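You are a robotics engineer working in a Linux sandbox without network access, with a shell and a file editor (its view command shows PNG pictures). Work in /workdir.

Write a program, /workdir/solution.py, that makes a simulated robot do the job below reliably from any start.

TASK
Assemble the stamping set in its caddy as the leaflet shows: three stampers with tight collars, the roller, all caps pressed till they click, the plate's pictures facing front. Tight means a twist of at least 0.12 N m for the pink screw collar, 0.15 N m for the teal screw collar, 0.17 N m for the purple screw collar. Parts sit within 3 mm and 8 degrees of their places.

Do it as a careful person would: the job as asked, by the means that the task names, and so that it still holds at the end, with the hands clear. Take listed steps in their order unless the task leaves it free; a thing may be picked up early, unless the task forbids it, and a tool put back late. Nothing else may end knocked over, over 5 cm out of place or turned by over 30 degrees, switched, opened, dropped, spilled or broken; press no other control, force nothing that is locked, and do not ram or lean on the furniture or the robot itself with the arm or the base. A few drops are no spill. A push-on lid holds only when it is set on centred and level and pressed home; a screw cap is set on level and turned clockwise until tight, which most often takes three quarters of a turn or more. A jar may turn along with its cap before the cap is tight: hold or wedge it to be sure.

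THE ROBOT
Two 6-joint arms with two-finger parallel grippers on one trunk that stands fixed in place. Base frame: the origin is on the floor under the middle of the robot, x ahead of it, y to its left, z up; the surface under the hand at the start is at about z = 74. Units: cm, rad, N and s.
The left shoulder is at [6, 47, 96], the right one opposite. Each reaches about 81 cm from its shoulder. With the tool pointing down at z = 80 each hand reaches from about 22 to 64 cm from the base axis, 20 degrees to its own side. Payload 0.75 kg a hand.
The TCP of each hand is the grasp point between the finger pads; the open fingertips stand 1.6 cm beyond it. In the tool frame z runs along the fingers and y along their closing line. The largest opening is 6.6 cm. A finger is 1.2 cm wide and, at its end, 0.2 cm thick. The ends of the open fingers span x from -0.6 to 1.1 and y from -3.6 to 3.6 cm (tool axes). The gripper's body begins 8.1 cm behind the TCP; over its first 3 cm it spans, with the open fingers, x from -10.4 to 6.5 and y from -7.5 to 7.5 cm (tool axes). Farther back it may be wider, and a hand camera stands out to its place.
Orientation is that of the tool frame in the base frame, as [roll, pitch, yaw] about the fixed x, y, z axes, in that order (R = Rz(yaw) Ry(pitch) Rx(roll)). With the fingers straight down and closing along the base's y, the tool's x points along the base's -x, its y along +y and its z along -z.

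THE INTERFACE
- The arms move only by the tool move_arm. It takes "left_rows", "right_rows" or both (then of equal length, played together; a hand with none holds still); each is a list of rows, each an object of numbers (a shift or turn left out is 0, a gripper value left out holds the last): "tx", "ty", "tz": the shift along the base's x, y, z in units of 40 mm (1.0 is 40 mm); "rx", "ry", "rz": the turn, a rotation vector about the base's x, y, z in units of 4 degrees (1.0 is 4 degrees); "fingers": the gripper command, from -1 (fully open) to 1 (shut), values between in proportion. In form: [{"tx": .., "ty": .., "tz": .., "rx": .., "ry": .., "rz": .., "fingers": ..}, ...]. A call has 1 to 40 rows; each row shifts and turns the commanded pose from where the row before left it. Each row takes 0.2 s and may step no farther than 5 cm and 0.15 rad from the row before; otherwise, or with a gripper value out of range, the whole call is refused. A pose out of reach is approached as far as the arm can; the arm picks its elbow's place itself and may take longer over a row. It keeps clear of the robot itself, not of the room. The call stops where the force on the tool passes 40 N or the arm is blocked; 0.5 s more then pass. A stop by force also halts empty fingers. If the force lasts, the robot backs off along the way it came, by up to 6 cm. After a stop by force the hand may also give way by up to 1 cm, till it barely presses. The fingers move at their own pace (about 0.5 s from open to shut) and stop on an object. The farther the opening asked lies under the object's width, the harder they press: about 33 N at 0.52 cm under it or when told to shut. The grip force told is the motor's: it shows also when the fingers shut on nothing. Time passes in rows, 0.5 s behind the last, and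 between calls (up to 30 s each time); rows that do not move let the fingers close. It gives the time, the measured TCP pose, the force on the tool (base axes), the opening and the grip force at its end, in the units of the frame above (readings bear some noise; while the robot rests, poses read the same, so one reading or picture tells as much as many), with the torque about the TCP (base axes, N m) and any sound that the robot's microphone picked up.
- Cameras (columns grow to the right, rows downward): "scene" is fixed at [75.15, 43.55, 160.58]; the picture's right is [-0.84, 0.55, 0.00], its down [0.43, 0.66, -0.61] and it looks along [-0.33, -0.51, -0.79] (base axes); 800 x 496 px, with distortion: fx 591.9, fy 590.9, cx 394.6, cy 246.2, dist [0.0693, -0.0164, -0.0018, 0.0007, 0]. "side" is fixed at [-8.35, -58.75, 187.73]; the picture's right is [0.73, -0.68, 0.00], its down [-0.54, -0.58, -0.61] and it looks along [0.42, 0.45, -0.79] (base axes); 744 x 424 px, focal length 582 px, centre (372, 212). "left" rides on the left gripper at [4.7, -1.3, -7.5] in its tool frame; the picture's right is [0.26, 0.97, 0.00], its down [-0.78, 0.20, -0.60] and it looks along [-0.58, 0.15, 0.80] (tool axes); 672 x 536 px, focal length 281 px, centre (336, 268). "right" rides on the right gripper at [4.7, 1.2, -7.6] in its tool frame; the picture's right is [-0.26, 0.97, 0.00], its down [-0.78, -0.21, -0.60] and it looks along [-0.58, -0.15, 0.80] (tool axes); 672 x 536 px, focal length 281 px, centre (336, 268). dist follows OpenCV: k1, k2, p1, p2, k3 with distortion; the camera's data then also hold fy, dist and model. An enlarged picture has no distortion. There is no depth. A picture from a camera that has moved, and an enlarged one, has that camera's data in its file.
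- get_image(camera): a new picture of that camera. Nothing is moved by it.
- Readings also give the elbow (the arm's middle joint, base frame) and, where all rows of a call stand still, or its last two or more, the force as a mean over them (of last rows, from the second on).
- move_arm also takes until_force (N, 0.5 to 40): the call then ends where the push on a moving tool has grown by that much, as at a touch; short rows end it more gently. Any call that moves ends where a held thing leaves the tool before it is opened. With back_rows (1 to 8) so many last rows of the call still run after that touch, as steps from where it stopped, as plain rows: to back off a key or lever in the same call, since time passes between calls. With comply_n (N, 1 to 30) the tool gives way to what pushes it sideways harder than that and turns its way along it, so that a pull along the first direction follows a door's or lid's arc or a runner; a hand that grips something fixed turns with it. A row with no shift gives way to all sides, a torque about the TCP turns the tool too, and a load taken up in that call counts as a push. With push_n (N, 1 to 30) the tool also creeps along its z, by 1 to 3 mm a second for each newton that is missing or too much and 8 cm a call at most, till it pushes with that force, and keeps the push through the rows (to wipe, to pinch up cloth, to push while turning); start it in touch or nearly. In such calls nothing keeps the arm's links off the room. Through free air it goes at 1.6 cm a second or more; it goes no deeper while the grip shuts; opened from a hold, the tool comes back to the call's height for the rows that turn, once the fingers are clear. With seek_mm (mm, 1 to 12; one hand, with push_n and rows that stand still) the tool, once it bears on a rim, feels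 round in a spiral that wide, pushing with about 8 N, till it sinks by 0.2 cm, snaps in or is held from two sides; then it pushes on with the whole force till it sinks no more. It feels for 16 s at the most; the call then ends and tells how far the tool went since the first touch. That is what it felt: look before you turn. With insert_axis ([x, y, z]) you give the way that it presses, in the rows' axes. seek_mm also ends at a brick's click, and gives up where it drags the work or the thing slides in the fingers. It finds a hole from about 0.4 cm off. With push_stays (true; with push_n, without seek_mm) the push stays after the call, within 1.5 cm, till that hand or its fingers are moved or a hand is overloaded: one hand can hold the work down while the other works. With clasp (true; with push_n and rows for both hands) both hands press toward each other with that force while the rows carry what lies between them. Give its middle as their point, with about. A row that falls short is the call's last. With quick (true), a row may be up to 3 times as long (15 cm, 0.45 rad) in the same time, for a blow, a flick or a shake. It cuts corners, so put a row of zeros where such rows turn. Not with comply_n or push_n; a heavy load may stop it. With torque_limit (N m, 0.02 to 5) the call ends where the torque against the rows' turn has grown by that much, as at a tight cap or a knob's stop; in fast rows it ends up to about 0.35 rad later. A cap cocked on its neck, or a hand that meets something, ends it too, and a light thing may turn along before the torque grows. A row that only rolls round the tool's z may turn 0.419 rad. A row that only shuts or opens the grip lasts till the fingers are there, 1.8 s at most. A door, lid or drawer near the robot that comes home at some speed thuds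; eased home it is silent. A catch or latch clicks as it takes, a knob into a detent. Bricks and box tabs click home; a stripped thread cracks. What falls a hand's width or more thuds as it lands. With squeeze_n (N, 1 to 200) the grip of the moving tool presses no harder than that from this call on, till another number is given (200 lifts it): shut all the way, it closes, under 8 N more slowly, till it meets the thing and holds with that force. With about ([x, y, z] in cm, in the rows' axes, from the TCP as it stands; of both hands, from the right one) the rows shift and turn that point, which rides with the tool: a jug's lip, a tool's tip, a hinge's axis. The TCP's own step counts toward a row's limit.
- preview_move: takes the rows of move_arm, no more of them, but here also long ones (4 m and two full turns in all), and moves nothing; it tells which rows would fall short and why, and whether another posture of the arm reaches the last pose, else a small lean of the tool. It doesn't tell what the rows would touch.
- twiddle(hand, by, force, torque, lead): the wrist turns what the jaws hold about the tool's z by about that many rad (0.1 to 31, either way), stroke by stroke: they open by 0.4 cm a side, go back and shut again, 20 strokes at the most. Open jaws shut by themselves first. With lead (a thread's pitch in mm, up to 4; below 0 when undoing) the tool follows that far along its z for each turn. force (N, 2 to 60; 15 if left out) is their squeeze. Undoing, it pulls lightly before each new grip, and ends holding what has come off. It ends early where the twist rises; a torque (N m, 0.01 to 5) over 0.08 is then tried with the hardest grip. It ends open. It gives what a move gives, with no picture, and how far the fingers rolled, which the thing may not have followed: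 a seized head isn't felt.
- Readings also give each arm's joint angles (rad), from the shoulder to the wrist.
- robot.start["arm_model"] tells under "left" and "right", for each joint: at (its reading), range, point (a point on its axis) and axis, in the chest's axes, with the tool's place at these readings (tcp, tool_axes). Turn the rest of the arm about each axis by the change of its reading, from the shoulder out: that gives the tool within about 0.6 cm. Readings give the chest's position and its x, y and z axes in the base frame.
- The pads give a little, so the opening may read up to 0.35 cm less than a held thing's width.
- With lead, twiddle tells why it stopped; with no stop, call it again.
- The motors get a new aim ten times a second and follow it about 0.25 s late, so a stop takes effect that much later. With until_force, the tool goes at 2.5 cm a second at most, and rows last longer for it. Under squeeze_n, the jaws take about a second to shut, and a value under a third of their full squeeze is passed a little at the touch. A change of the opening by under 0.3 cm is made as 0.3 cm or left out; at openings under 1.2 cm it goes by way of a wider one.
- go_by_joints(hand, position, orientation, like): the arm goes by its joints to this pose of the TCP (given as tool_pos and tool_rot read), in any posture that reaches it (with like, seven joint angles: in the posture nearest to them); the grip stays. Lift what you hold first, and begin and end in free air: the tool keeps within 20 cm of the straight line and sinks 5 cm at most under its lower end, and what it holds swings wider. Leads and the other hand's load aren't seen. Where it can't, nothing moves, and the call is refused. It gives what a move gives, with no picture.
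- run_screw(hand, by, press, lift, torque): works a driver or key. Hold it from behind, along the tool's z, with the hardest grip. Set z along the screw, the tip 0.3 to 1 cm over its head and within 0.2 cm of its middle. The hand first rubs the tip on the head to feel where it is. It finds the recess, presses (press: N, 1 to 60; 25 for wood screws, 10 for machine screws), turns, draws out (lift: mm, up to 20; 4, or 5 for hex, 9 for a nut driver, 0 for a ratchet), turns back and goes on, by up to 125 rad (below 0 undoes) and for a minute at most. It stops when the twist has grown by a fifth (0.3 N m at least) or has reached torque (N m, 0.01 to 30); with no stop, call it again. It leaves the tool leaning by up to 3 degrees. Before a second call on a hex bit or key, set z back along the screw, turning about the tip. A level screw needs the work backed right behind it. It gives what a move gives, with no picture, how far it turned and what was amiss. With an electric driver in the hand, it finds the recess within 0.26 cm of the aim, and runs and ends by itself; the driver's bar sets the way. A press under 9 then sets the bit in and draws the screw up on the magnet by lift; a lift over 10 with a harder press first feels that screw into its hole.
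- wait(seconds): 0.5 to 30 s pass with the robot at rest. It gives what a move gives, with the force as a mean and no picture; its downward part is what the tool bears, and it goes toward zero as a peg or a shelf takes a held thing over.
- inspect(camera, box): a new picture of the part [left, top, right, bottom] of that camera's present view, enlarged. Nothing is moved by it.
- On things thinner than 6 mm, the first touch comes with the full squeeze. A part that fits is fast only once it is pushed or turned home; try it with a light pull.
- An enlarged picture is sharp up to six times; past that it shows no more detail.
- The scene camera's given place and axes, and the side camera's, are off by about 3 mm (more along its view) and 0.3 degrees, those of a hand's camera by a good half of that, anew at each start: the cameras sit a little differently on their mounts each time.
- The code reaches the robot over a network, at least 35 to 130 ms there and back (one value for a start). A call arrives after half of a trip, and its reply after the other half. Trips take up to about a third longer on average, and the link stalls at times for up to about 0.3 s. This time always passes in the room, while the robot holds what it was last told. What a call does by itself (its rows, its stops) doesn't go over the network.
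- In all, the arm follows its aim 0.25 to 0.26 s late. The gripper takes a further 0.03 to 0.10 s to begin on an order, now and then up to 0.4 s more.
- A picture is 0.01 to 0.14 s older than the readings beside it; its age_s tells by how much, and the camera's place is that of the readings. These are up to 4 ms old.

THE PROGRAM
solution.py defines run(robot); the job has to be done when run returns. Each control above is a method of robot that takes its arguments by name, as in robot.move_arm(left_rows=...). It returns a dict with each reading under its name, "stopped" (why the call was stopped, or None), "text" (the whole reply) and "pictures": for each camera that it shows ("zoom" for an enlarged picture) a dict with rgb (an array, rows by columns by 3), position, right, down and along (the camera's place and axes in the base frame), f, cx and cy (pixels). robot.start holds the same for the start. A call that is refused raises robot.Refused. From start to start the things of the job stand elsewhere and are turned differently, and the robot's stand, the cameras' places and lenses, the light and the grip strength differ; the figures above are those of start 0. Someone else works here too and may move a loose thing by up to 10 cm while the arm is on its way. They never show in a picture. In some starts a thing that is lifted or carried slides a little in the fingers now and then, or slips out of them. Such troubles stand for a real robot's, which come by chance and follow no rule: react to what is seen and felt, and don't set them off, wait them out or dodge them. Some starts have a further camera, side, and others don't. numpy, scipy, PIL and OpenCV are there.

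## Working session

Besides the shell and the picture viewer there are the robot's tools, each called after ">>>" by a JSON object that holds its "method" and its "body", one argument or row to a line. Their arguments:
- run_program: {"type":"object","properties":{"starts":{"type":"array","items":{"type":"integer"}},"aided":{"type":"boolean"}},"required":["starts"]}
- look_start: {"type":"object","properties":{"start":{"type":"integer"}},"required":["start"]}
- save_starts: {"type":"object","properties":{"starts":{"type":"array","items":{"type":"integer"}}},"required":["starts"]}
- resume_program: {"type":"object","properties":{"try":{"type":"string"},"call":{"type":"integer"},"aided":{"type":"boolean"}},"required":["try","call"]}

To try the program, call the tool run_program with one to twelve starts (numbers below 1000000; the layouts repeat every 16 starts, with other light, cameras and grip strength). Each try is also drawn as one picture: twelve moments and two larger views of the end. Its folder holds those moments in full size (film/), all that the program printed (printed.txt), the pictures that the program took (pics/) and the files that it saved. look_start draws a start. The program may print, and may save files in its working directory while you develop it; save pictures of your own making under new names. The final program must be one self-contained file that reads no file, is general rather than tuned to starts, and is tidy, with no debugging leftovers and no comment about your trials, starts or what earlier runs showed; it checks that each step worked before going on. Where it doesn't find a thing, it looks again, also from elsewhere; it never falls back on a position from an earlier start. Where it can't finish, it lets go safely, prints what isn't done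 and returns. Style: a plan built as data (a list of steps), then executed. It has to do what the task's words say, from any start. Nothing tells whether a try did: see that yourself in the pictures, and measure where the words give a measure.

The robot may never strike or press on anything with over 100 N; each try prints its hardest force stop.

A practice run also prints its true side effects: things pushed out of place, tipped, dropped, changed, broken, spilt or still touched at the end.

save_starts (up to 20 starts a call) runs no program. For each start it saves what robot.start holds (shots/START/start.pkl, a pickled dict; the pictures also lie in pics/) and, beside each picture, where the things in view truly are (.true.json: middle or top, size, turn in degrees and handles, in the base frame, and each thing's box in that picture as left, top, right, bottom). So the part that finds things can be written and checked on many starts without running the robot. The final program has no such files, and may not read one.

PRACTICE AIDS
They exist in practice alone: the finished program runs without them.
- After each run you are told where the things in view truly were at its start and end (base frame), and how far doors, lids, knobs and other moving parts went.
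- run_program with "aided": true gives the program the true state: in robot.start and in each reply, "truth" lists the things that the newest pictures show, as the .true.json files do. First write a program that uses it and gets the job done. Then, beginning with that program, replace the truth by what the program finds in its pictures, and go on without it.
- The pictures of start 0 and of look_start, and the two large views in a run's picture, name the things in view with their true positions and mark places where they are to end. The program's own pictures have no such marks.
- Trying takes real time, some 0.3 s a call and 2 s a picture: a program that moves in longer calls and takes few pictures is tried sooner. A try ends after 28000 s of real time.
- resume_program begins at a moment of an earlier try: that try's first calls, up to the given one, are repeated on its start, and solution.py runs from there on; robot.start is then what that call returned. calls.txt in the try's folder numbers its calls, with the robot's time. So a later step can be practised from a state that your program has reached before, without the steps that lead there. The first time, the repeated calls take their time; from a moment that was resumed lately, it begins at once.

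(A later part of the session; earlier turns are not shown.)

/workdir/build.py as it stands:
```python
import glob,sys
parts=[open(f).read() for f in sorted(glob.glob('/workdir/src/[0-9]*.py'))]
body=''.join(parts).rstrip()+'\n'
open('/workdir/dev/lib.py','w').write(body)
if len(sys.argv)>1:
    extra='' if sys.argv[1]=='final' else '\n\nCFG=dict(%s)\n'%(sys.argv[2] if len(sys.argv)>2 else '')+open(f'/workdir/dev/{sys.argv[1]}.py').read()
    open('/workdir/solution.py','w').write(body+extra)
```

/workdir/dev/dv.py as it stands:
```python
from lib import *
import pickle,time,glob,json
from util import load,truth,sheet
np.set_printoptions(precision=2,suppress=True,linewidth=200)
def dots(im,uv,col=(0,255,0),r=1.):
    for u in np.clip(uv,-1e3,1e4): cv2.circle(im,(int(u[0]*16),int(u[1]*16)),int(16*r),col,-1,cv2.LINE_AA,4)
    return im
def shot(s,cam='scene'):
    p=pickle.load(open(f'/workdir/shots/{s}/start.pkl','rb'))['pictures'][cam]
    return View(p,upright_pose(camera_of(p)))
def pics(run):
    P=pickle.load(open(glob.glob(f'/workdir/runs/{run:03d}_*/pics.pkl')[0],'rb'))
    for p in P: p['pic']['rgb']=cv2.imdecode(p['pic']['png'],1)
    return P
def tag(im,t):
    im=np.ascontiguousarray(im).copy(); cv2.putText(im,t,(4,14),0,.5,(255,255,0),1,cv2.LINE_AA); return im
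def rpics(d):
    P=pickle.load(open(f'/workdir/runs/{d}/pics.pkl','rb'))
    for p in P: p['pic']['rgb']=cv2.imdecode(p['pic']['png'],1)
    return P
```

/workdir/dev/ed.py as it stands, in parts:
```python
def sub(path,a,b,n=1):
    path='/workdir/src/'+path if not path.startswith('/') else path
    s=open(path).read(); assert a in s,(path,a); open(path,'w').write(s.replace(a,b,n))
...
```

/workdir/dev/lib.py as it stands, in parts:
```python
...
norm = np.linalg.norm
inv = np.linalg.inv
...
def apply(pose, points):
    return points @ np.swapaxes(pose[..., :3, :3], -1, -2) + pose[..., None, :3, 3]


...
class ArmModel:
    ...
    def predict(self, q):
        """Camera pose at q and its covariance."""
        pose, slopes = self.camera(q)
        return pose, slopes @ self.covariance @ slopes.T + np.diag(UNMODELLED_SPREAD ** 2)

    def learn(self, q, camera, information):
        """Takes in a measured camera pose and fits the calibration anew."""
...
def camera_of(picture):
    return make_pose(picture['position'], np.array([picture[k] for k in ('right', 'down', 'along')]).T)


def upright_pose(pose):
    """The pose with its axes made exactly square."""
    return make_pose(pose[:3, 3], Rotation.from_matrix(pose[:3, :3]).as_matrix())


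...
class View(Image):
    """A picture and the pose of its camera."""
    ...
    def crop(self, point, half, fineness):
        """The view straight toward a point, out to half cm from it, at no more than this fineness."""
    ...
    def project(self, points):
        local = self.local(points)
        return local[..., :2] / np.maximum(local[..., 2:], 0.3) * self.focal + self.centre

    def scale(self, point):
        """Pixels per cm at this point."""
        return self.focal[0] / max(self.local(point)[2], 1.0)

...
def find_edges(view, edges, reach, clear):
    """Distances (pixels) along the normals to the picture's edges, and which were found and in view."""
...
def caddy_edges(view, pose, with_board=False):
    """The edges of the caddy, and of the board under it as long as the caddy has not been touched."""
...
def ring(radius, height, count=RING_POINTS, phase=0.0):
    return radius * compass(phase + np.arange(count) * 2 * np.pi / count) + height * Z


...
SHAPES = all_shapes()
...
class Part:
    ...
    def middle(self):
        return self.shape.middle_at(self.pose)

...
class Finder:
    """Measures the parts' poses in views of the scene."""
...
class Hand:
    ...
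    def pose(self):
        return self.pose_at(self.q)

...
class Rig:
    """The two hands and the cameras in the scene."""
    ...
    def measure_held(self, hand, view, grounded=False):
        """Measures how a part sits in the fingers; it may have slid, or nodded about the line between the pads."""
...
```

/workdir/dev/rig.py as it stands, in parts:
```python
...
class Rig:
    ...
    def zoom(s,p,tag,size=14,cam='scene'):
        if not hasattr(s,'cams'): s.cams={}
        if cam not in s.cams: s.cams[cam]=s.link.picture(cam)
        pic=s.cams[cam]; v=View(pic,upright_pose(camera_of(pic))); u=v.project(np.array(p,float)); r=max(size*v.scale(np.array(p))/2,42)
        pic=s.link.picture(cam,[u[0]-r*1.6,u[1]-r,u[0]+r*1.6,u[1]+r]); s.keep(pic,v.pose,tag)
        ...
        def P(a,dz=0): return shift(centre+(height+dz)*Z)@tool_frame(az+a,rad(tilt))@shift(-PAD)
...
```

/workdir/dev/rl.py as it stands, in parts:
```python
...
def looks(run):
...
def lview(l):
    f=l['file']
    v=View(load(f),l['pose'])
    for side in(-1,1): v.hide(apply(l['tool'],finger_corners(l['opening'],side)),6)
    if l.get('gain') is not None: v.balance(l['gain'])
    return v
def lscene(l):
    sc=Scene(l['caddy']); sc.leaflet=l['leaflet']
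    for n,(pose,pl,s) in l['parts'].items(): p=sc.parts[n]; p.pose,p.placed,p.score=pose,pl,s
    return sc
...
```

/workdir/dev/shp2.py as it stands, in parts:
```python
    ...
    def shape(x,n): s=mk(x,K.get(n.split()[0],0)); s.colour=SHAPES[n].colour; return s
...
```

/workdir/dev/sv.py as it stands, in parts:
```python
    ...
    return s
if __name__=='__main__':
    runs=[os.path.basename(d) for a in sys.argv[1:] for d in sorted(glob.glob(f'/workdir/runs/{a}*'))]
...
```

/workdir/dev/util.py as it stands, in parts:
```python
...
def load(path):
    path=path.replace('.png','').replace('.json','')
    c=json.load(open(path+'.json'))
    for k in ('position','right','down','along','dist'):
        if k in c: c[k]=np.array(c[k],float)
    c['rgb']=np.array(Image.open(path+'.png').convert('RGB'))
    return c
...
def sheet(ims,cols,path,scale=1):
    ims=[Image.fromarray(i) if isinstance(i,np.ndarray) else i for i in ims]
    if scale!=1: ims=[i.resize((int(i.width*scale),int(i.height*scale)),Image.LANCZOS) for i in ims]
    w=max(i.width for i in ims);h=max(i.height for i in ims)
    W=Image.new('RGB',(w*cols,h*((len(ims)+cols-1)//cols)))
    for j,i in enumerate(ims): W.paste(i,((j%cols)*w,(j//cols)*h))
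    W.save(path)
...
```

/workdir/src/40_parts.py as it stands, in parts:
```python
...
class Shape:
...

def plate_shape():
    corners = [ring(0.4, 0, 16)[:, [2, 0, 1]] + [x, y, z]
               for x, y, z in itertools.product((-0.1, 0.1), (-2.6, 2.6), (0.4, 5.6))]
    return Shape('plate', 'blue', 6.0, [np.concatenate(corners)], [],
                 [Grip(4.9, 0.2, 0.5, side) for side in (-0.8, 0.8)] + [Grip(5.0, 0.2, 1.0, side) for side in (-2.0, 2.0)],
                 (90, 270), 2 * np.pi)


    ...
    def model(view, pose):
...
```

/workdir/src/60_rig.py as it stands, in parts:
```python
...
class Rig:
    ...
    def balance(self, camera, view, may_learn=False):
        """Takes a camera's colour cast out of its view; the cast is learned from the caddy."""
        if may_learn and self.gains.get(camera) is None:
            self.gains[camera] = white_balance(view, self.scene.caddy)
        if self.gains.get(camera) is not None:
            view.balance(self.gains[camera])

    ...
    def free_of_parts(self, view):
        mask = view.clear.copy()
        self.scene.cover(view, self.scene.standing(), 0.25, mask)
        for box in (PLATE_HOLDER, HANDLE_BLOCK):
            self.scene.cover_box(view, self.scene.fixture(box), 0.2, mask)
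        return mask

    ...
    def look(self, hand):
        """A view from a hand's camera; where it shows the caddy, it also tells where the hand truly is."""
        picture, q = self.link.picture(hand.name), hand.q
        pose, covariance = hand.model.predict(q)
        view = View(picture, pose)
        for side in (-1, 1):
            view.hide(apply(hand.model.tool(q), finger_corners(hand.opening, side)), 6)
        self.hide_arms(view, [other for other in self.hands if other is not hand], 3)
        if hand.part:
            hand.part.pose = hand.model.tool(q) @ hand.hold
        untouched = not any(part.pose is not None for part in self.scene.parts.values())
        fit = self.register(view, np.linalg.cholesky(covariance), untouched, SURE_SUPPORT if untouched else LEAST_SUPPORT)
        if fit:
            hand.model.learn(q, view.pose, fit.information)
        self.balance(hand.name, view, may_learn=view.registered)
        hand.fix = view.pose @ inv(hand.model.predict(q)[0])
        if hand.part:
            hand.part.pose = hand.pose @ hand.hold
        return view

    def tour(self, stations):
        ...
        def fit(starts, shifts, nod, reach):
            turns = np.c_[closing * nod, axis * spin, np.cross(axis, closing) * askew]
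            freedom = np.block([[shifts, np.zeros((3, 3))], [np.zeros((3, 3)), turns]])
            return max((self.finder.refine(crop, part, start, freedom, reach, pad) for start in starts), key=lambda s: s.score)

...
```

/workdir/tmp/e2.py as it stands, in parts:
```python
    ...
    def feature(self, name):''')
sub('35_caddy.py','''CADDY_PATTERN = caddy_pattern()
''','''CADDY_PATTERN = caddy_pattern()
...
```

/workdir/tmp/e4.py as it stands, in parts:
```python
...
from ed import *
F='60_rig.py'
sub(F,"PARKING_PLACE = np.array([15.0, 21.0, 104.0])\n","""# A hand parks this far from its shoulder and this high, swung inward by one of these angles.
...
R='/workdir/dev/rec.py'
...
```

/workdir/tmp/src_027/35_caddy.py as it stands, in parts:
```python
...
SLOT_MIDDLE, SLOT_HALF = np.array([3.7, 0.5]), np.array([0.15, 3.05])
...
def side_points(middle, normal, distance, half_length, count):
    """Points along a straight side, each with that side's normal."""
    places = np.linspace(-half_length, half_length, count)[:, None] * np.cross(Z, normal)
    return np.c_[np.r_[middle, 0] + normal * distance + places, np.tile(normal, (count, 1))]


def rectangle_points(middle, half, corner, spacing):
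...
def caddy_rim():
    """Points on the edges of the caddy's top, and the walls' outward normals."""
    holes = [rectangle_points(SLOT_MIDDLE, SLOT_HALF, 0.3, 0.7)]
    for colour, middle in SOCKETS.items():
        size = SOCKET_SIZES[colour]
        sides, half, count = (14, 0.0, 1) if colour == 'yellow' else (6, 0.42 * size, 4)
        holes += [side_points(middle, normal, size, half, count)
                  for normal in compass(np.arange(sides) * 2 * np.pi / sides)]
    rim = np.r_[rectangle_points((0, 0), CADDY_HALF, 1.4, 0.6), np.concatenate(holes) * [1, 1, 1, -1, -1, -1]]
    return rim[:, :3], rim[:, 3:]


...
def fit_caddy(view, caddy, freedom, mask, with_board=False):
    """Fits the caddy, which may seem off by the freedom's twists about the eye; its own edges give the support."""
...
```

View /workdir/tmp/a.png

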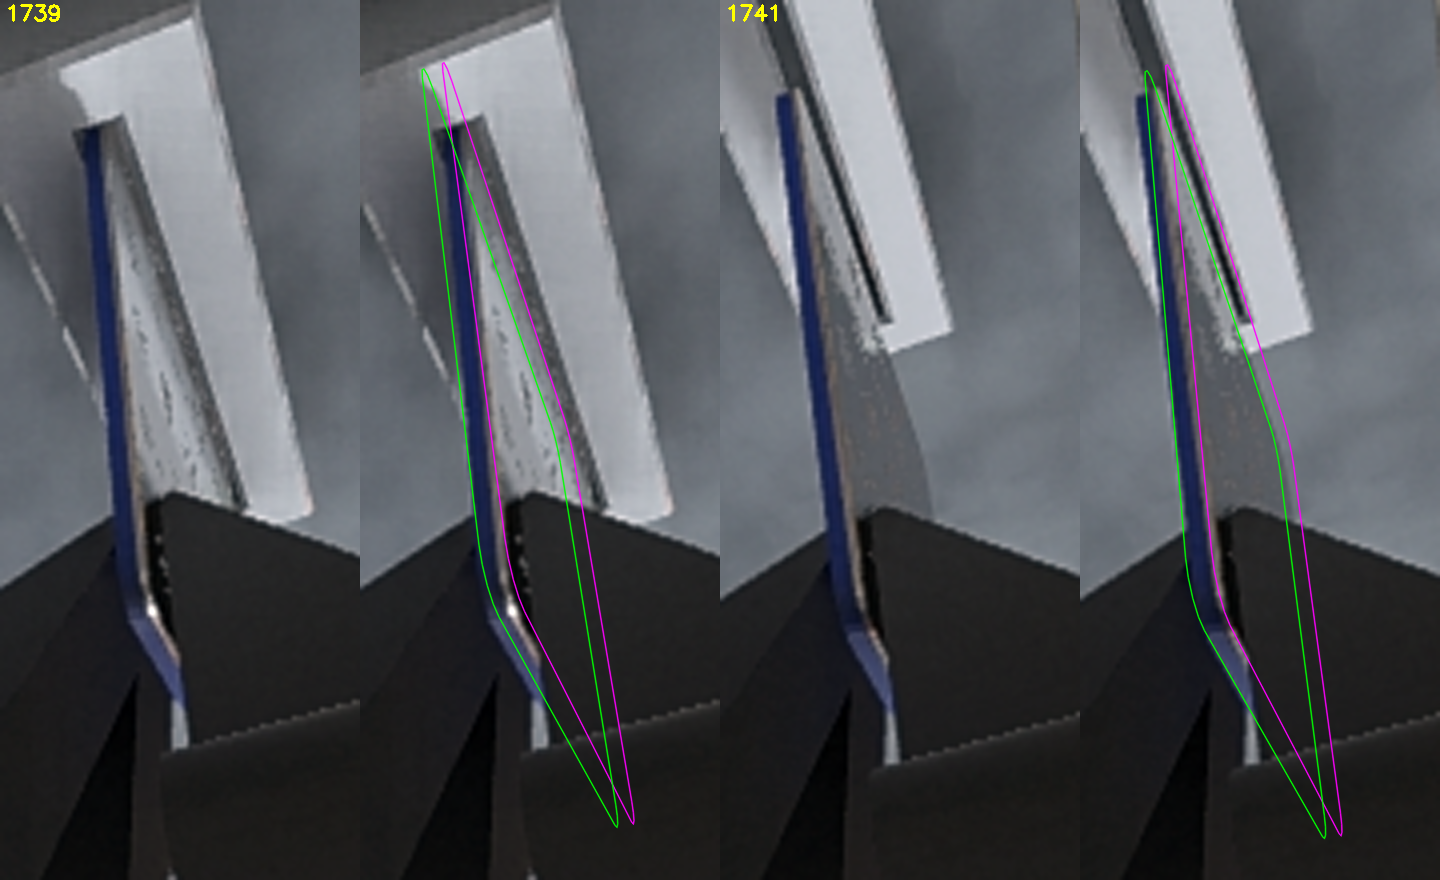

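```bash
cd /workdir/dev; cat > tz.py <<'E'
from rl import *
import sys,os
# tz.py RUN part k: the last fixed-camera tiles, cropped round a part's last pose
run=sys.argv[1]; name=sys.argv[2]; first=len(sys.argv)>3
L=looks(run); l=L[-1] if not first else L[14]; sc=lscene(l); p=sc.parts[name]
d=glob.glob(f'/workdir/runs/{run}*')[0]
F=sorted(glob.glob(d+'/pics/*zoom.png'),key=lambda f:int(os.path.basename(f).split('_')[0]))
F=F[:12] if first else F[-12:]
ims=[]
for f in F:
    pic=load(f); v=View(pic,upright_pose(camera_of(pic))); c=v.project(p.middle[None])[0]
    h,w=v.clear.shape
    if 60<c[0]<w-60 and 60<c[1]<h-60:
        cr=v.crop(p.middle,5,60); print(f,v.scale(p.middle)); ims.append(cv2.resize(cr.rgb,(480,480),interpolation=cv2.INTER_CUBIC))
cv2.imwrite('/workdir/tmp/a.png',np.concatenate(ims,1)[...,::-1])
E
python tz.py 034_start76 plate 1; cp ../tmp/a.png ../tmp/b.png; python tz.py 034_start76 plate; python -c "
import cv2,numpy as np
a,b=cv2.imread('/workdir/tmp/a.png'),cv2.imread('/workdir/tmp/b.png')
w=max(a.shape[1],b.shape[1]); P=lambda i:np.pad(i,((0,0),(0,w-i.shape[1]),(0,0)))
cv2.imwrite('/workdir/tmp/a.png',np.r_[P(b),P(a)])"
```

```text
/workdir/runs/034_start76/pics/060_zoom.png 18.01509573319472
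/workdir/runs/034_start76/pics/061_zoom.png 13.010089445012273
/workdir/runs/034_start76/pics/068_zoom.png 10.661935463774658
/workdir/runs/034_start76/pics/071_zoom.png 11.688173853528893
/workdir/runs/034_start76/pics/2119_zoom.png 14.970057112400669
/workdir/runs/034_start76/pics/2122_zoom.png 12.91567357166627
/workdir/runs/034_start76/pics/2123_zoom.png 15.373075522850753
/workdir/runs/034_start76/pics/2126_zoom.png 9.711447290102901
/workdir/runs/034_start76/pics/2129_zoom.png 10.64619877711387
```

View /workdir/tmp/a.png

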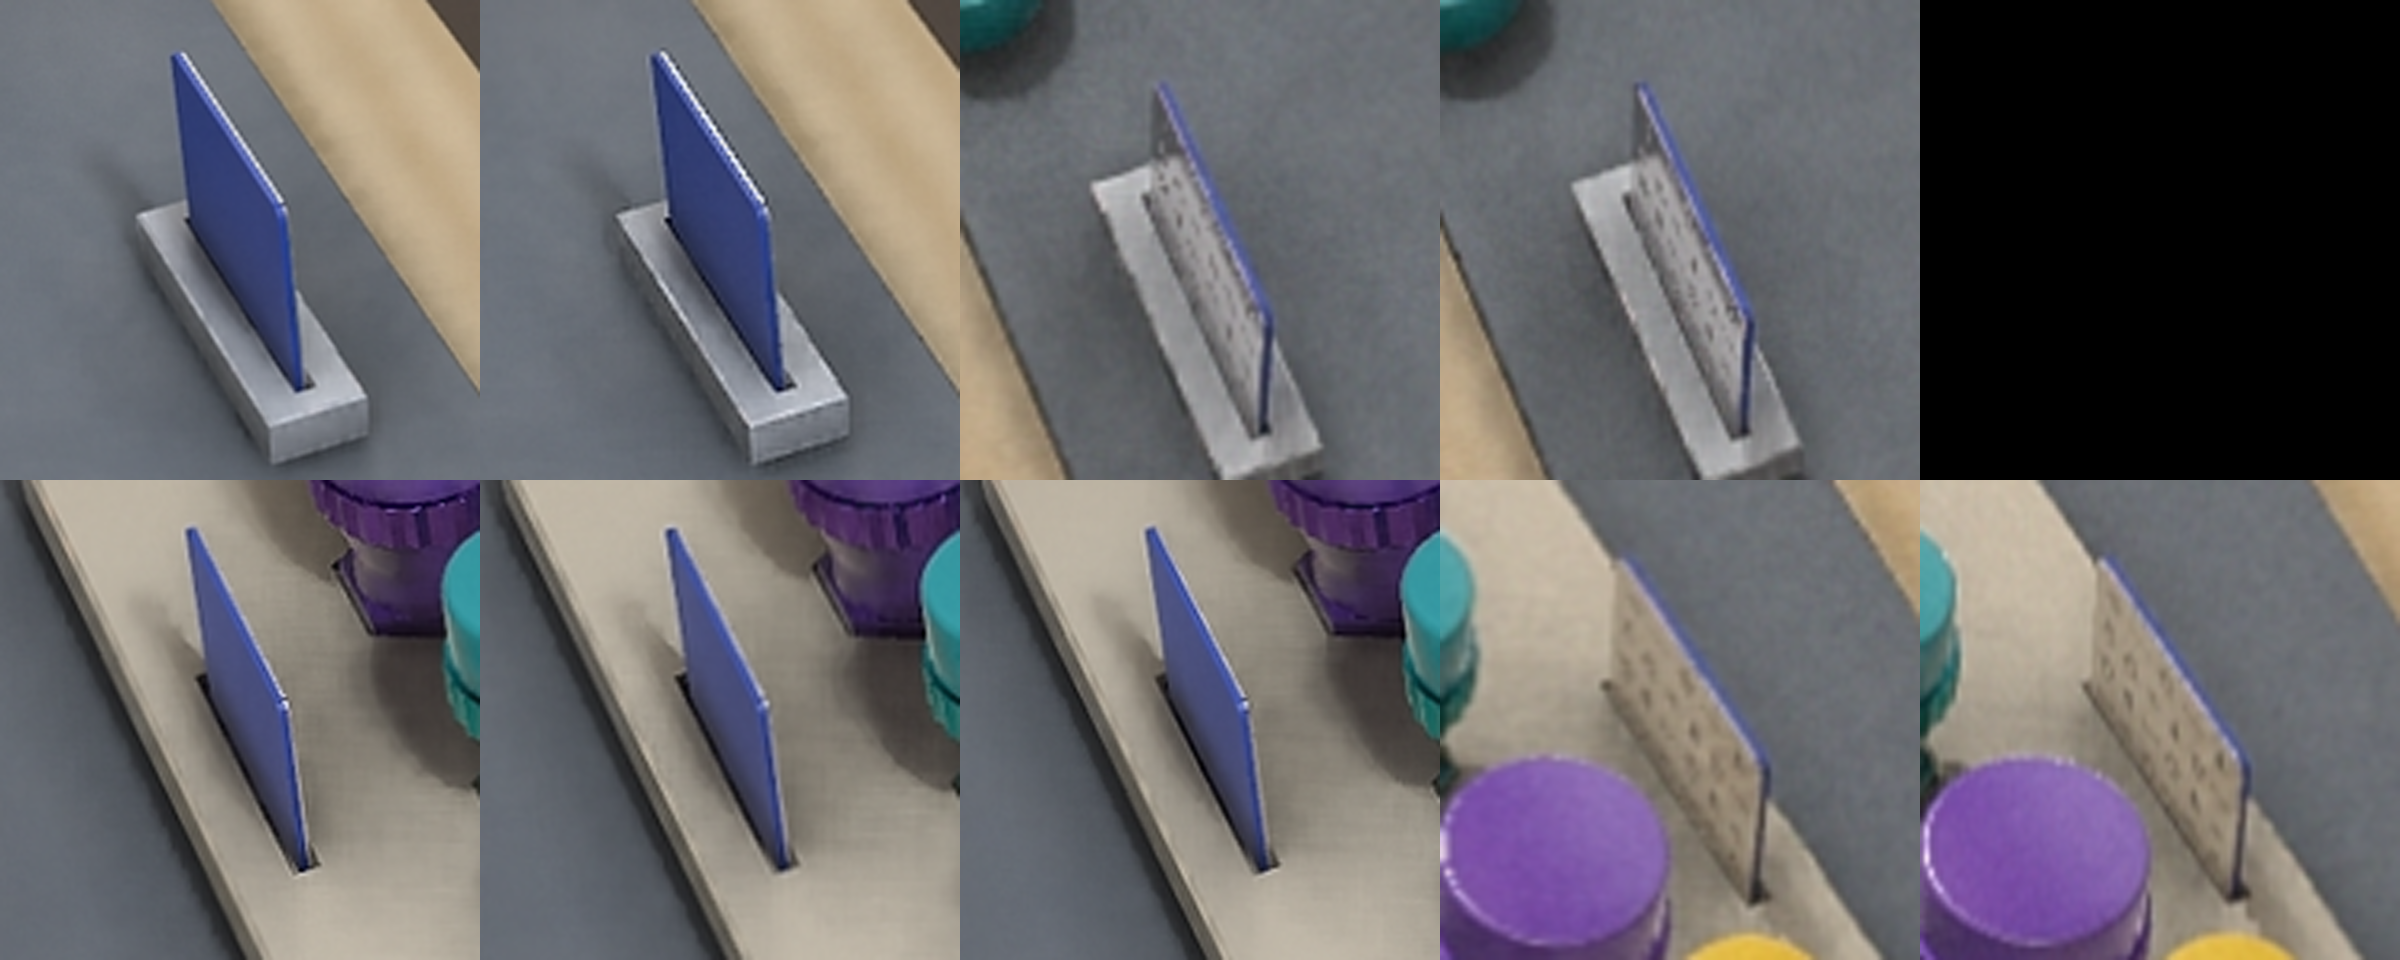

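```bash
cd /workdir/dev; cat hs.py; nproc; cat > pm.py <<'E'
from rl import *
import lib,sys,itertools
from multiprocessing import Pool
from types import SimpleNamespace as NS
runs=[r.split('/')[-1] for r in sorted(glob.glob('/workdir/runs/034_*')+glob.glob('/workdir/runs/027_*'))]
def shape(r,t):
    corners=[ring(r,0,16)[:,[2,0,1]]+[x,y,z] for x,y,z in itertools.product((0.1-t,0.1),(r-3,3-r),(r,6-r))]
    return replace(SHAPES['plate'],pieces=[np.concatenate(corners)])
VAR=[(.4,.2),(.4,.15),(.25,.15),(.12,.15),(.25,.12)]
def job(run):
    try: L=looks(run)
    except Exception as e: return []
    H=[l for l in L if l['held']=='plate'][:5]; out=[]
    if len(H)<4 or not H[0]['truth']: return []
    for r,t in VAR:
        hand=NS(hold=H[0]['hold'],bumped=False,hold_score=0); row=[]
        for i,l in enumerate(H):
            sc=lscene(l); p=sc.parts['plate']; p.shape=shape(r,t); R=Rig.__new__(Rig); R.scene=sc; R.finder=Finder(sc)
            hand.part=p; hand.pose=l['tool']; p.pose=hand.pose@hand.hold
            s=R.measure_held(hand,lview(l),grounded=i==0)
            row.append(np.r_[s.score,p.middle-l['off']-l['truth']['plate']['centre'],apply(hand.hold,p.shape.middle[None])[0]])
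        out.append(np.array(row)[[0,1,2,-1]])
    return [(run,H[0]['hand'],np.array(out))]
if __name__=='__main__':
    res=sum(Pool(8).map(job,runs),[])
    for hand in('left','right'):
        A=np.array([a for _,h,a in res if h==hand]); print(hand,len(A))
        for k,v in enumerate(VAR):
            print(v,'score',A[:,k,:,0].mean(0),'err first',A[:,k,0,1:4].mean(0),A[:,k,0,1:4].std(0),'last',A[:,k,-1,1:4].mean(0),A[:,k,-1,1:4].std(0),'drift',(A[:,k,-1,4:]-A[:,k,0,4:]).mean(0))
E
python ../build.py; time OMP_NUM_THREADS=1 python pm.py
```

```text
# hs.py RUN n0 n1 n2...: replays measure_held, the first look as the grounded one
from rl import *
import sys,types
run=sys.argv[1]; ns=[int(a) for a in sys.argv[2:]]; H=types.SimpleNamespace(bumped=False,hold=None,hold_score=0); ims=[]
for l in looks(run):
    if l['n'] in ns:
        sc=lscene(l); R=Rig.__new__(Rig); R.scene=sc; R.finder=Finder(sc); H.part=p=sc.parts[l['held']]; H.pose=l['tool']; first=H.hold is None
        if first: H.hold=inv(l['tool'])@p.pose
        p.pose=H.pose@H.hold; v=lview(l); t0=time.time(); s=R.measure_held(H,v,first); t=l['truth'][l['held']]
        print(l['n'],'s%.2f'%s.score,'slide %.2f'%Hand.slide.fget(H),'err',p.middle-l['off']-t['centre'],'tilt %.0f/%d'%(np.degrees(np.arccos(p.pose[2,2])),t['tilt']),'%.1fs'%(time.time()-t0))
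2multiprocessing.pool.RemoteTraceback: 
"""
Traceback (most recent call last):
  File "/workdir/dev/pm.py", line 16, in job
    hand=NS(hold=H[0]['hold'],bumped=False,hold_score=0); row=[]
                 ~~~~^^^^^^^^
KeyError: 'hold'
"""

The above exception was the direct cause of the following exception:

Traceback (most recent call last):
  File "/workdir/dev/pm.py", line 25, in <module>
    res=sum(Pool(8).map(job,runs),[])
            ~~~~~~~~~~~^^^^^^^^^^
KeyError: 'hold'

real	2m6.653s
user	3m43.945s
sys	0m1.410s
```

```bash
cd /workdir/dev; sed -i "s/hold=H\[0\]\['hold'\]/hold=inv(H[0]['tool'])@H[0]['parts']['plate'][0]/; s/Pool(8)/Pool(2)/" pm.py; time OMP_NUM_THREADS=1 python pm.py
```

```text
left 6
(0.4, 0.2) score [0.91 0.93 0.94 0.96] err first [0.09 0.   0.08] [0.02 0.16 0.07] last [0.02 0.02 0.19] [0.06 0.09 0.1 ] drift [-0.19  0.03 -0.04]
(0.4, 0.15) score [0.91 0.94 0.95 0.98] err first [ 0.07 -0.02  0.07] [0.02 0.15 0.06] last [-0.    0.    0.17] [0.05 0.06 0.1 ] drift [-0.18  0.03 -0.03]
(0.25, 0.15) score [0.9  0.92 0.95 0.98] err first [0.06 0.05 0.08] [0.03 0.14 0.07] last [-0.   -0.02  0.23] [0.06 0.07 0.09] drift [-0.28  0.04 -0.03]
(0.12, 0.15) score [0.9  0.92 0.95 0.98] err first [ 0.07 -0.    0.09] [0.02 0.16 0.06] last [ 0.01 -0.07  0.26] [0.05 0.06 0.11] drift [-0.29  0.05 -0.04]
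(0.25, 0.12) score [0.88 0.91 0.94 0.98] err first [ 0.05 -0.04  0.07] [0.02 0.13 0.09] last [-0.01 -0.06  0.21] [0.05 0.05 0.07] drift [-0.24  0.04 -0.04]
right 13
(0.4, 0.2) score [0.88 0.83 0.8  0.79] err first [ 0.11 -0.03  0.01] [0.06 0.08 0.04] last [0.07 0.05 0.09] [0.04 0.06 0.11] drift [-0.08 -0.02  0.04]
(0.4, 0.15) score [0.87 0.82 0.79 0.81] err first [ 0.07 -0.06  0.03] [0.06 0.08 0.06] last [0.02 0.01 0.12] [0.05 0.08 0.11] drift [-0.07 -0.02  0.03]
(0.25, 0.15) score [0.87 0.82 0.79 0.81] err first [ 0.07 -0.05  0.02] [0.06 0.07 0.04] last [0.03 0.03 0.13] [0.04 0.06 0.13] drift [-0.09 -0.02  0.02]
(0.12, 0.15) score [0.87 0.81 0.79 0.81] err first [ 0.08 -0.03  0.02] [0.06 0.07 0.05] last [0.04 0.06 0.1 ] [0.07 0.13 0.11] drift [-0.11 -0.03  0.05]
(0.25, 0.12) score [0.84 0.79 0.77 0.8 ] err first [ 0.07 -0.03  0.02] [0.07 0.07 0.05] last [0.02 0.03 0.13] [0.04 0.08 0.12] drift [-0.07 -0.02  0.01]
real	3m12.659s
user	5m25.044s
sys	0m1.970s
```

```bash
cd /workdir/dev; cat jd.py; cat je.py; cat sg.py; cat dv.py util.py | head -60
```

```text
# builds a data set of close views of loose jellies and rolls
from rl import *
import os,re
out=[]
for d in sorted(glob.glob('/workdir/runs/02[3-9]_start*')):
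    run=os.path.basename(d)
    if not os.path.exists(d+'/looks.pkl'): continue
    ns={}; part=None
    for l in open(d+'/log.txt'):
        m=re.match(r'STEP \d+ \w+ (.*) #',l)
        if m: part=m.group(1)
        m=re.search(r'#(\d+) (locate|the .* not where)',l)
        if m and part and ('jelly' in part or part=='roll'): ns[int(m.group(1))]=part
    if not ns: continue
    for l in looks(run):
        if l['n'] in ns and ns[l['n']] in l['truth'] and 'file' in l:
            name=ns[l['n']]; t=l['truth'][name]; pt=np.array(t['centre'])+l['off']
            if norm(pt-l['tool'][:3,3])<12: out.append((run,name,pt,t,l))
pickle.dump(out,open('/workdir/tmp/jd.pkl','wb')); print(len(out))
ims=[]; seen=set()
for run,name,pt,t,l in out:
    if 'jelly' in name and (run[4:],) not in seen or t['tilt']>30 and (run,name) not in seen:
        seen.add((run[4:],)); seen.add((run,name)); c=lview(l).crop(pt,3.2,33); ims.append(tag(cv2.resize(c.rgb,(150,150)),run[9:]+' %d'%l['n']))
sheet(ims[:48],8,'/workdir/tmp/a.png')
from rl import *
from multiprocessing import Pool
import sys
DS=[d for d in pickle.load(open('/workdir/tmp/jd.pkl','rb')) if 'jelly' in d[1] and d[2][2]<77]
def one(i):
    run,name,pt,t,l=DS[i]; v=lview(l); sc=lscene(l); F=Finder(sc); p=sc.parts[name]; p.berths=[]
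    s=F.identify(v,p,pt+np.r_[np.random.default_rng(i).normal(0,.4,2),0],2.0,thorough=True)
    if s.pose is None: return run,l['n'],name,0,np.ones(3)*9,0,t['tilt']
    return run,l['n'],name,s.score,p.shape.middle_at(s.pose)-pt,np.degrees(np.arccos(np.clip(s.pose[2,2],-1,1))),t['tilt']
R=Pool(2).map(one,range(len(DS)))
good=[r for r in R if norm(r[4])<.8 and abs(r[5]-r[6])<15]
print(len(R),'good',len(good),'score pct',np.percentile([r[3] for r in good],[2,10,50,90]),'err sd',np.std([r[4] for r in good],0),'mean',np.mean([r[4] for r in good],0))
for r in R:
    if not any(r is g for g in good) or r[3]<.5: print(r[0],r[1],r[2],'%.2f'%r[3],r[4],'%.0f/%d'%r[5:])
import sys,importlib.util,types,pickle,time,numpy as np
# sg.py STATE PART : strained grasp offline
src=open('/workdir/dev/lib.py').read()+'\nCFG={}\n'+open('/workdir/dev/rec.py').read()
m=types.ModuleType('m'); sys.modules['m']=m; exec(src,m.__dict__); globals().update(m.__dict__)
class R:
    start=dict(left_width=6.6,right_width=6.6)
D.log=sys.stdout
for st,name in zip(sys.argv[1::2],sys.argv[2::2]):
    A=load_state(R(),'/workdir/runs/'+st+'.pkl')
    for h in A.hands: h.parked=True
    p=A.scene.parts[name]; step=[s for s in PLAN if s.part==name][0]
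    r=Route(A.scene,A.hands,p,A.seats_for(step)); t=time.time()
    g=r.strained_grasp(r.origin())
    print(st,p.middle,'az %.0f'%np.degrees(heading(p.pose[:3,2])),tool_text(g.hand,g.tool),'h%.1f skew %.0f yz %.2f'%(g.grip.height,np.degrees(g.grip.skew),g.tool[2,1]),'%.1fs'%(time.time()-t))
from lib import *
import pickle,time,glob,json
from util import load,truth,sheet
np.set_printoptions(precision=2,suppress=True,linewidth=200)
def dots(im,uv,col=(0,255,0),r=1.):
    for u in np.clip(uv,-1e3,1e4): cv2.circle(im,(int(u[0]*16),int(u[1]*16)),int(16*r),col,-1,cv2.LINE_AA,4)
    return im
def shot(s,cam='scene'):
    p=pickle.load(open(f'/workdir/shots/{s}/start.pkl','rb'))['pictures'][cam]
    return View(p,upright_pose(camera_of(p)))
def pics(run):
    P=pickle.load(open(glob.glob(f'/workdir/runs/{run:03d}_*/pics.pkl')[0],'rb'))
    for p in P: p['pic']['rgb']=cv2.imdecode(p['pic']['png'],1)
    return P
def tag(im,t):
    im=np.ascontiguousarray(im).copy(); cv2.putText(im,t,(4,14),0,.5,(255,255,0),1,cv2.LINE_AA); return im
def rpics(d):
    P=pickle.load(open(f'/workdir/runs/{d}/pics.pkl','rb'))
    for p in P: p['pic']['rgb']=cv2.imdecode(p['pic']['png'],1)
    return P
import json, numpy as np, cv2, pickle, glob
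from PIL import Image
def load(path):
    path=path.replace('.png','').replace('.json','')
    c=json.load(open(path+'.json'))
    for k in ('position','right','down','along','dist'):
        if k in c: c[k]=np.array(c[k],float)
    c['rgb']=np.array(Image.open(path+'.png').convert('RGB'))
    return c
def Rc(c): return np.array([c['right'],c['down'],c['along']]).T
def K(c): return np.array([[c['f'],0,c['cx']],[0,c.get('fy',c['f']),c['cy']],[0,0,1.]])
def ray(c,uv):
    uv=np.array(uv,float).reshape(-1,1,2)
    n=cv2.undistortPoints(uv,K(c),c.get('dist',np.zeros(5))).reshape(-1,2)
    return np.c_[n,np.ones(len(n))]@Rc(c).T
def onz(c,uv,z):
    d=ray(c,uv); t=(z-c['position'][2])/d[:,2]
    return c['position']+d*t[:,None]
def proj(c,P):
    P=(np.array(P,float).reshape(-1,3)-c['position'])@Rc(c)
    return cv2.projectPoints(P,np.zeros(3),np.zeros(3),K(c),c.get('dist',np.zeros(5)))[0].reshape(-1,2)
def truth(s):
    T={}
    for f in glob.glob(f'/workdir/shots/{s}/pics/*.true.json'):
        for t in json.load(open(f))['things']: T[t['name']]=t
    return T
def ortho(c,z,x0,x1,y0,y1,s):
    # picture: up = +x, left = +y
    xs=x1-(np.arange(int((x1-x0)*s))+.5)/s; ys=y1-(np.arange(int((y1-y0)*s))+.5)/s
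    X,Y=np.meshgrid(xs,ys,indexing='ij')
    uv=proj(c,np.c_[X.ravel(),Y.ravel(),np.full(X.size,z)]).reshape(X.shape+(2,)).astype(np.float32)
    return cv2.remap(c['rgb'],uv[...,0],uv[...,1],cv2.INTER_CUBIC)
def sheet(ims,cols,path,scale=1):
    ims=[Image.fromarray(i) if isinstance(i,np.ndarray) else i for i in ims]
    if scale!=1: ims=[i.resize((int(i.width*scale),int(i.height*scale)),Image.LANCZOS) for i in ims]
    w=max(i.width for i in ims);h=max(i.height for i in ims)
    W=Image.new('RGB',(w*cols,h*((len(ims)+cols-1)//cols)))
    for j,i in enumerate(ims): W.paste(i,((j%cols)*w,(j//cols)*h))
    W.save(path)
def grid(im,x0,x1,y0,y1,s,step=1):
```

```bash
cd /workdir/dev; cp -r ../src ../tmp/src_034; python - <<'E'
from ed import *
sub('40_parts.py',"itertools.product((-0.1, 0.1), (-2.6, 2.6), (0.4, 5.6))]","itertools.product((-0.05, 0.1), (-2.6, 2.6), (0.4, 5.6))]")
sub('40_parts.py',"def plate_shape():\n",'def plate_shape():\n    """The plate\'s blue back; the thin, pale picture layer on its front is left out."""\n')
sub('35_caddy.py',"    holes = [rectangle_points(SLOT_MIDDLE, SLOT_HALF, 0.3, 0.7)]\n",
"    holes = [rectangle_points(SLOT_MIDDLE, SLOT_HALF, 0.2, 0.35),\n             *(side_points(SLOT_MIDDLE, end, SLOT_HALF[1], 0.06, 3) for end in (-Y, Y))]\n")
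sub('60_rig.py',"""        if fit:
            hand.model.learn(q, view.pose, fit.information)
        self.balance(hand.name, view, may_learn=view.registered)
        hand.fix = view.pose @ inv(hand.model.predict(q)[0])
""","""        if fit:
            hand.model.learn(q, view.pose, fit.information)
            hand.fix = view.pose @ inv(hand.model.predict(q)[0])
        else:
            view.pose = hand.fix @ pose
        self.balance(hand.name, view, may_learn=view.registered)
""")
E
python ../build.py; cat > pr.py <<'E'
from rl import *
import sys
# replays the registration of plate-held looks near the slot
runs=[r.split('/')[-1] for r in sorted(glob.glob('/workdir/runs/034_*')+glob.glob('/workdir/runs/027_*'))]
for run in runs:
    try: L=looks(run)
    except Exception: continue
    H=[l for l in L if l['held']=='plate' and norm((l['parts']['plate'][0][:3,3]-apply(l['caddy'],np.r_[SLOT_MIDDLE,0][None])[0])[:2])<2][:3]
    for l in H:
        v=lview(l); R=Rig.__new__(Rig); R.scene=lscene(l)
        f=fit_caddy(v,l['caddy'],np.diag([.13]*3+[.006]*3),R.free_of_parts(v))
        slot=np.r_[SLOT_MIDDLE,0][None]
        print(run,l['n'],l['hand'],'count',f.count,'sup %.2f'%f.support,'slot moved',(apply(f.pose,slot)-apply(l['caddy'],slot))[0])
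E
python pr.py
```

```text
027_start49 1319 left count 42 sup 0.81 slot moved [-0.02 -0.03 -0.1 ]
027_start49 1328 left count 19 sup 0.76 slot moved [-0.05 -0.02  0.  ]
027_start49 1332 left count 37 sup 0.86 slot moved [-0.02 -0.02 -0.07]
027_start51 1337 right count 36 sup 0.75 slot moved [-0.06 -0.07 -0.08]
027_start51 1340 right count 19 sup 0.72 slot moved [-0.1  -0.07 -0.07]
027_start54 1634 right count 50 sup 0.96 slot moved [ 0.    0.05 -0.03]
027_start54 1643 right count 19 sup 0.76 slot moved [-0.11  0.05  0.01]
027_start54 1652 right count 19 sup 0.72 slot moved [-0.1   0.04 -0.02]
027_start55 1528 right count 44 sup 0.66 slot moved [0.06 0.04 0.06]
027_start55 1537 right count 8 sup 0.32 slot moved [ 0.03 -0.   -0.01]
027_start55 1546 right count 9 sup 0.36 slot moved [ 0.02 -0.01 -0.04]
027_start56 1484 right count 24 sup 0.80 slot moved [-0.06  0.    0.09]
027_start56 1491 right count 5 sup 0.20 slot moved [-0.08  0.    0.02]
027_start58 1276 left count 34 sup 0.91 slot moved [ 0.04 -0.07 -0.02]
027_start58 1285 left count 17 sup 0.68 slot moved [ 0.03 -0.05  0.03]
027_start58 1292 left count 18 sup 0.68 slot moved [ 0.01 -0.06  0.03]
027_start63 1311 right count 33 sup 0.79 slot moved [0.07 0.06 0.06]
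027_start63 1320 right count 9 sup 0.36 slot moved [0.02 0.01 0.04]
027_start63 1325 right count 11 sup 0.44 slot moved [ 0.01 -0.05 -0.01]
034_start64 1500 left count 51 sup 0.94 slot moved [-0.01 -0.03  0.01]
034_start64 1509 left count 20 sup 0.80 slot moved [-0.05 -0.03  0.03]
034_start64 1513 left count 24 sup 0.96 slot moved [-0.03 -0.07  0.06]
034_start65 1363 left count 46 sup 0.70 slot moved [ 0.01  0.01 -0.07]
034_start65 1372 left count 20 sup 0.80 slot moved [-0.04 -0.   -0.01]
034_start65 1381 left count 21 sup 0.80 slot moved [-0.02 -0.03  0.01]
034_start66 1419 right count 22 sup 0.88 slot moved [-0.06  0.02  0.02]
034_start66 1428 right count 7 sup 0.16 slot moved [-0.06 -0.   -0.03]
034_start66 1437 right count 4 sup 0.16 slot moved [-0.08  0.   -0.01]
034_start68 1515 left count 50 sup 0.92 slot moved [ 0.02  0.07 -0.08]
034_start68 1524 left count 34 sup 0.94 slot moved [-0.08  0.08 -0.09]
034_start68 1533 left count 21 sup 0.76 slot moved [-0.08  0.06 -0.1 ]
034_start69 1400 right count 31 sup 0.74 slot moved [0.02 0.02 0.03]
034_start69 1409 right count 12 sup 0.44 slot moved [-0.02 -0.09 -0.06]
034_start70 1796 right count 48 sup 0.96 slot moved [-0.09 -0.02 -0.12]
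034_start70 1805 right count 24 sup 0.96 slot moved [-0.11 -0.05 -0.07]
034_start73 1440 right count 16 sup 0.60 slot moved [-0.03  0.01  0.03]
034_start73 1449 right count 4 sup 0.16 slot moved [-0.03  0.   -0.  ]
034_start73 1454 right count 4 sup 0.16 slot moved [-0.03 -0.   -0.01]
034_start75 1746 right count 42 sup 1.00 slot moved [-0.07  0.05 -0.05]
034_start75 1755 right count 16 sup 0.64 slot moved [-0.1   0.05 -0.  ]
034_start76 1988 left count 51 sup 0.69 slot moved [-0.01  0.01 -0.1 ]
034_start76 1997 left count 25 sup 0.92 slot moved [-0.05 -0.02 -0.03]
034_start76 2006 left count 21 sup 0.84 slot moved [-0.05  0.02 -0.02]
034_start77 1370 right count 19 sup 0.48 slot moved [-0.11  0.   -0.01]
034_start77 1379 right count 6 sup 0.24 slot moved [0.06 0.   0.01]
034_start77 1382 right count 5 sup 0.20 slot moved [ 0.02 -0.   -0.02]
034_start78 1122 right count 18 sup 0.72 slot moved [-0.03 -0.05  0.02]
034_start78 1127 right count 4 sup 0.16 slot moved [-0.09 -0.01 -0.05]
034_start78 1132 right count 5 sup 0.20 slot moved [-0.1  -0.01 -0.05]
034_start79 1349 right count 20 sup 0.68 slot moved [0.07 0.11 0.05]
034_start79 1358 right count 10 sup 0.40 slot moved [ 0.04 -0.   -0.  ]
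```

```bash
cd /workdir/dev; cat > pf.py <<'E'
from rl import *
import sys
# pf.py RUN:n ... : whole hand views with the caddy's edge points and mask
ims=[]
for a in sys.argv[1:]:
    run,n=a.split(':'); l=[l for l in looks(run) if l['n']==int(n)][0]
    v=lview(l); R=Rig.__new__(Rig); R.scene=lscene(l); mask=R.free_of_parts(v)
    e=caddy_edges(v,l['caddy']); off,found,inv_=find_edges(v,e,2,mask)
    im=v.rgb.copy(); im[mask==0]=im[mask==0]*.6+np.array([60,0,0])
    for q,f,i,o in zip(v.project(e.points),found,inv_,off): dots(im,[q],(0,255,0) if f and abs(o)<1.2 else (255,0,0) if i else (255,255,0),1.3)
    ims.append(tag(im,a))
sheet(ims,2,'/workdir/tmp/a.png')
E
python pf.py 034_start73:1440 034_start73:1449 034_start77:1370 034_start64:1509
```

```text
(no output)
```

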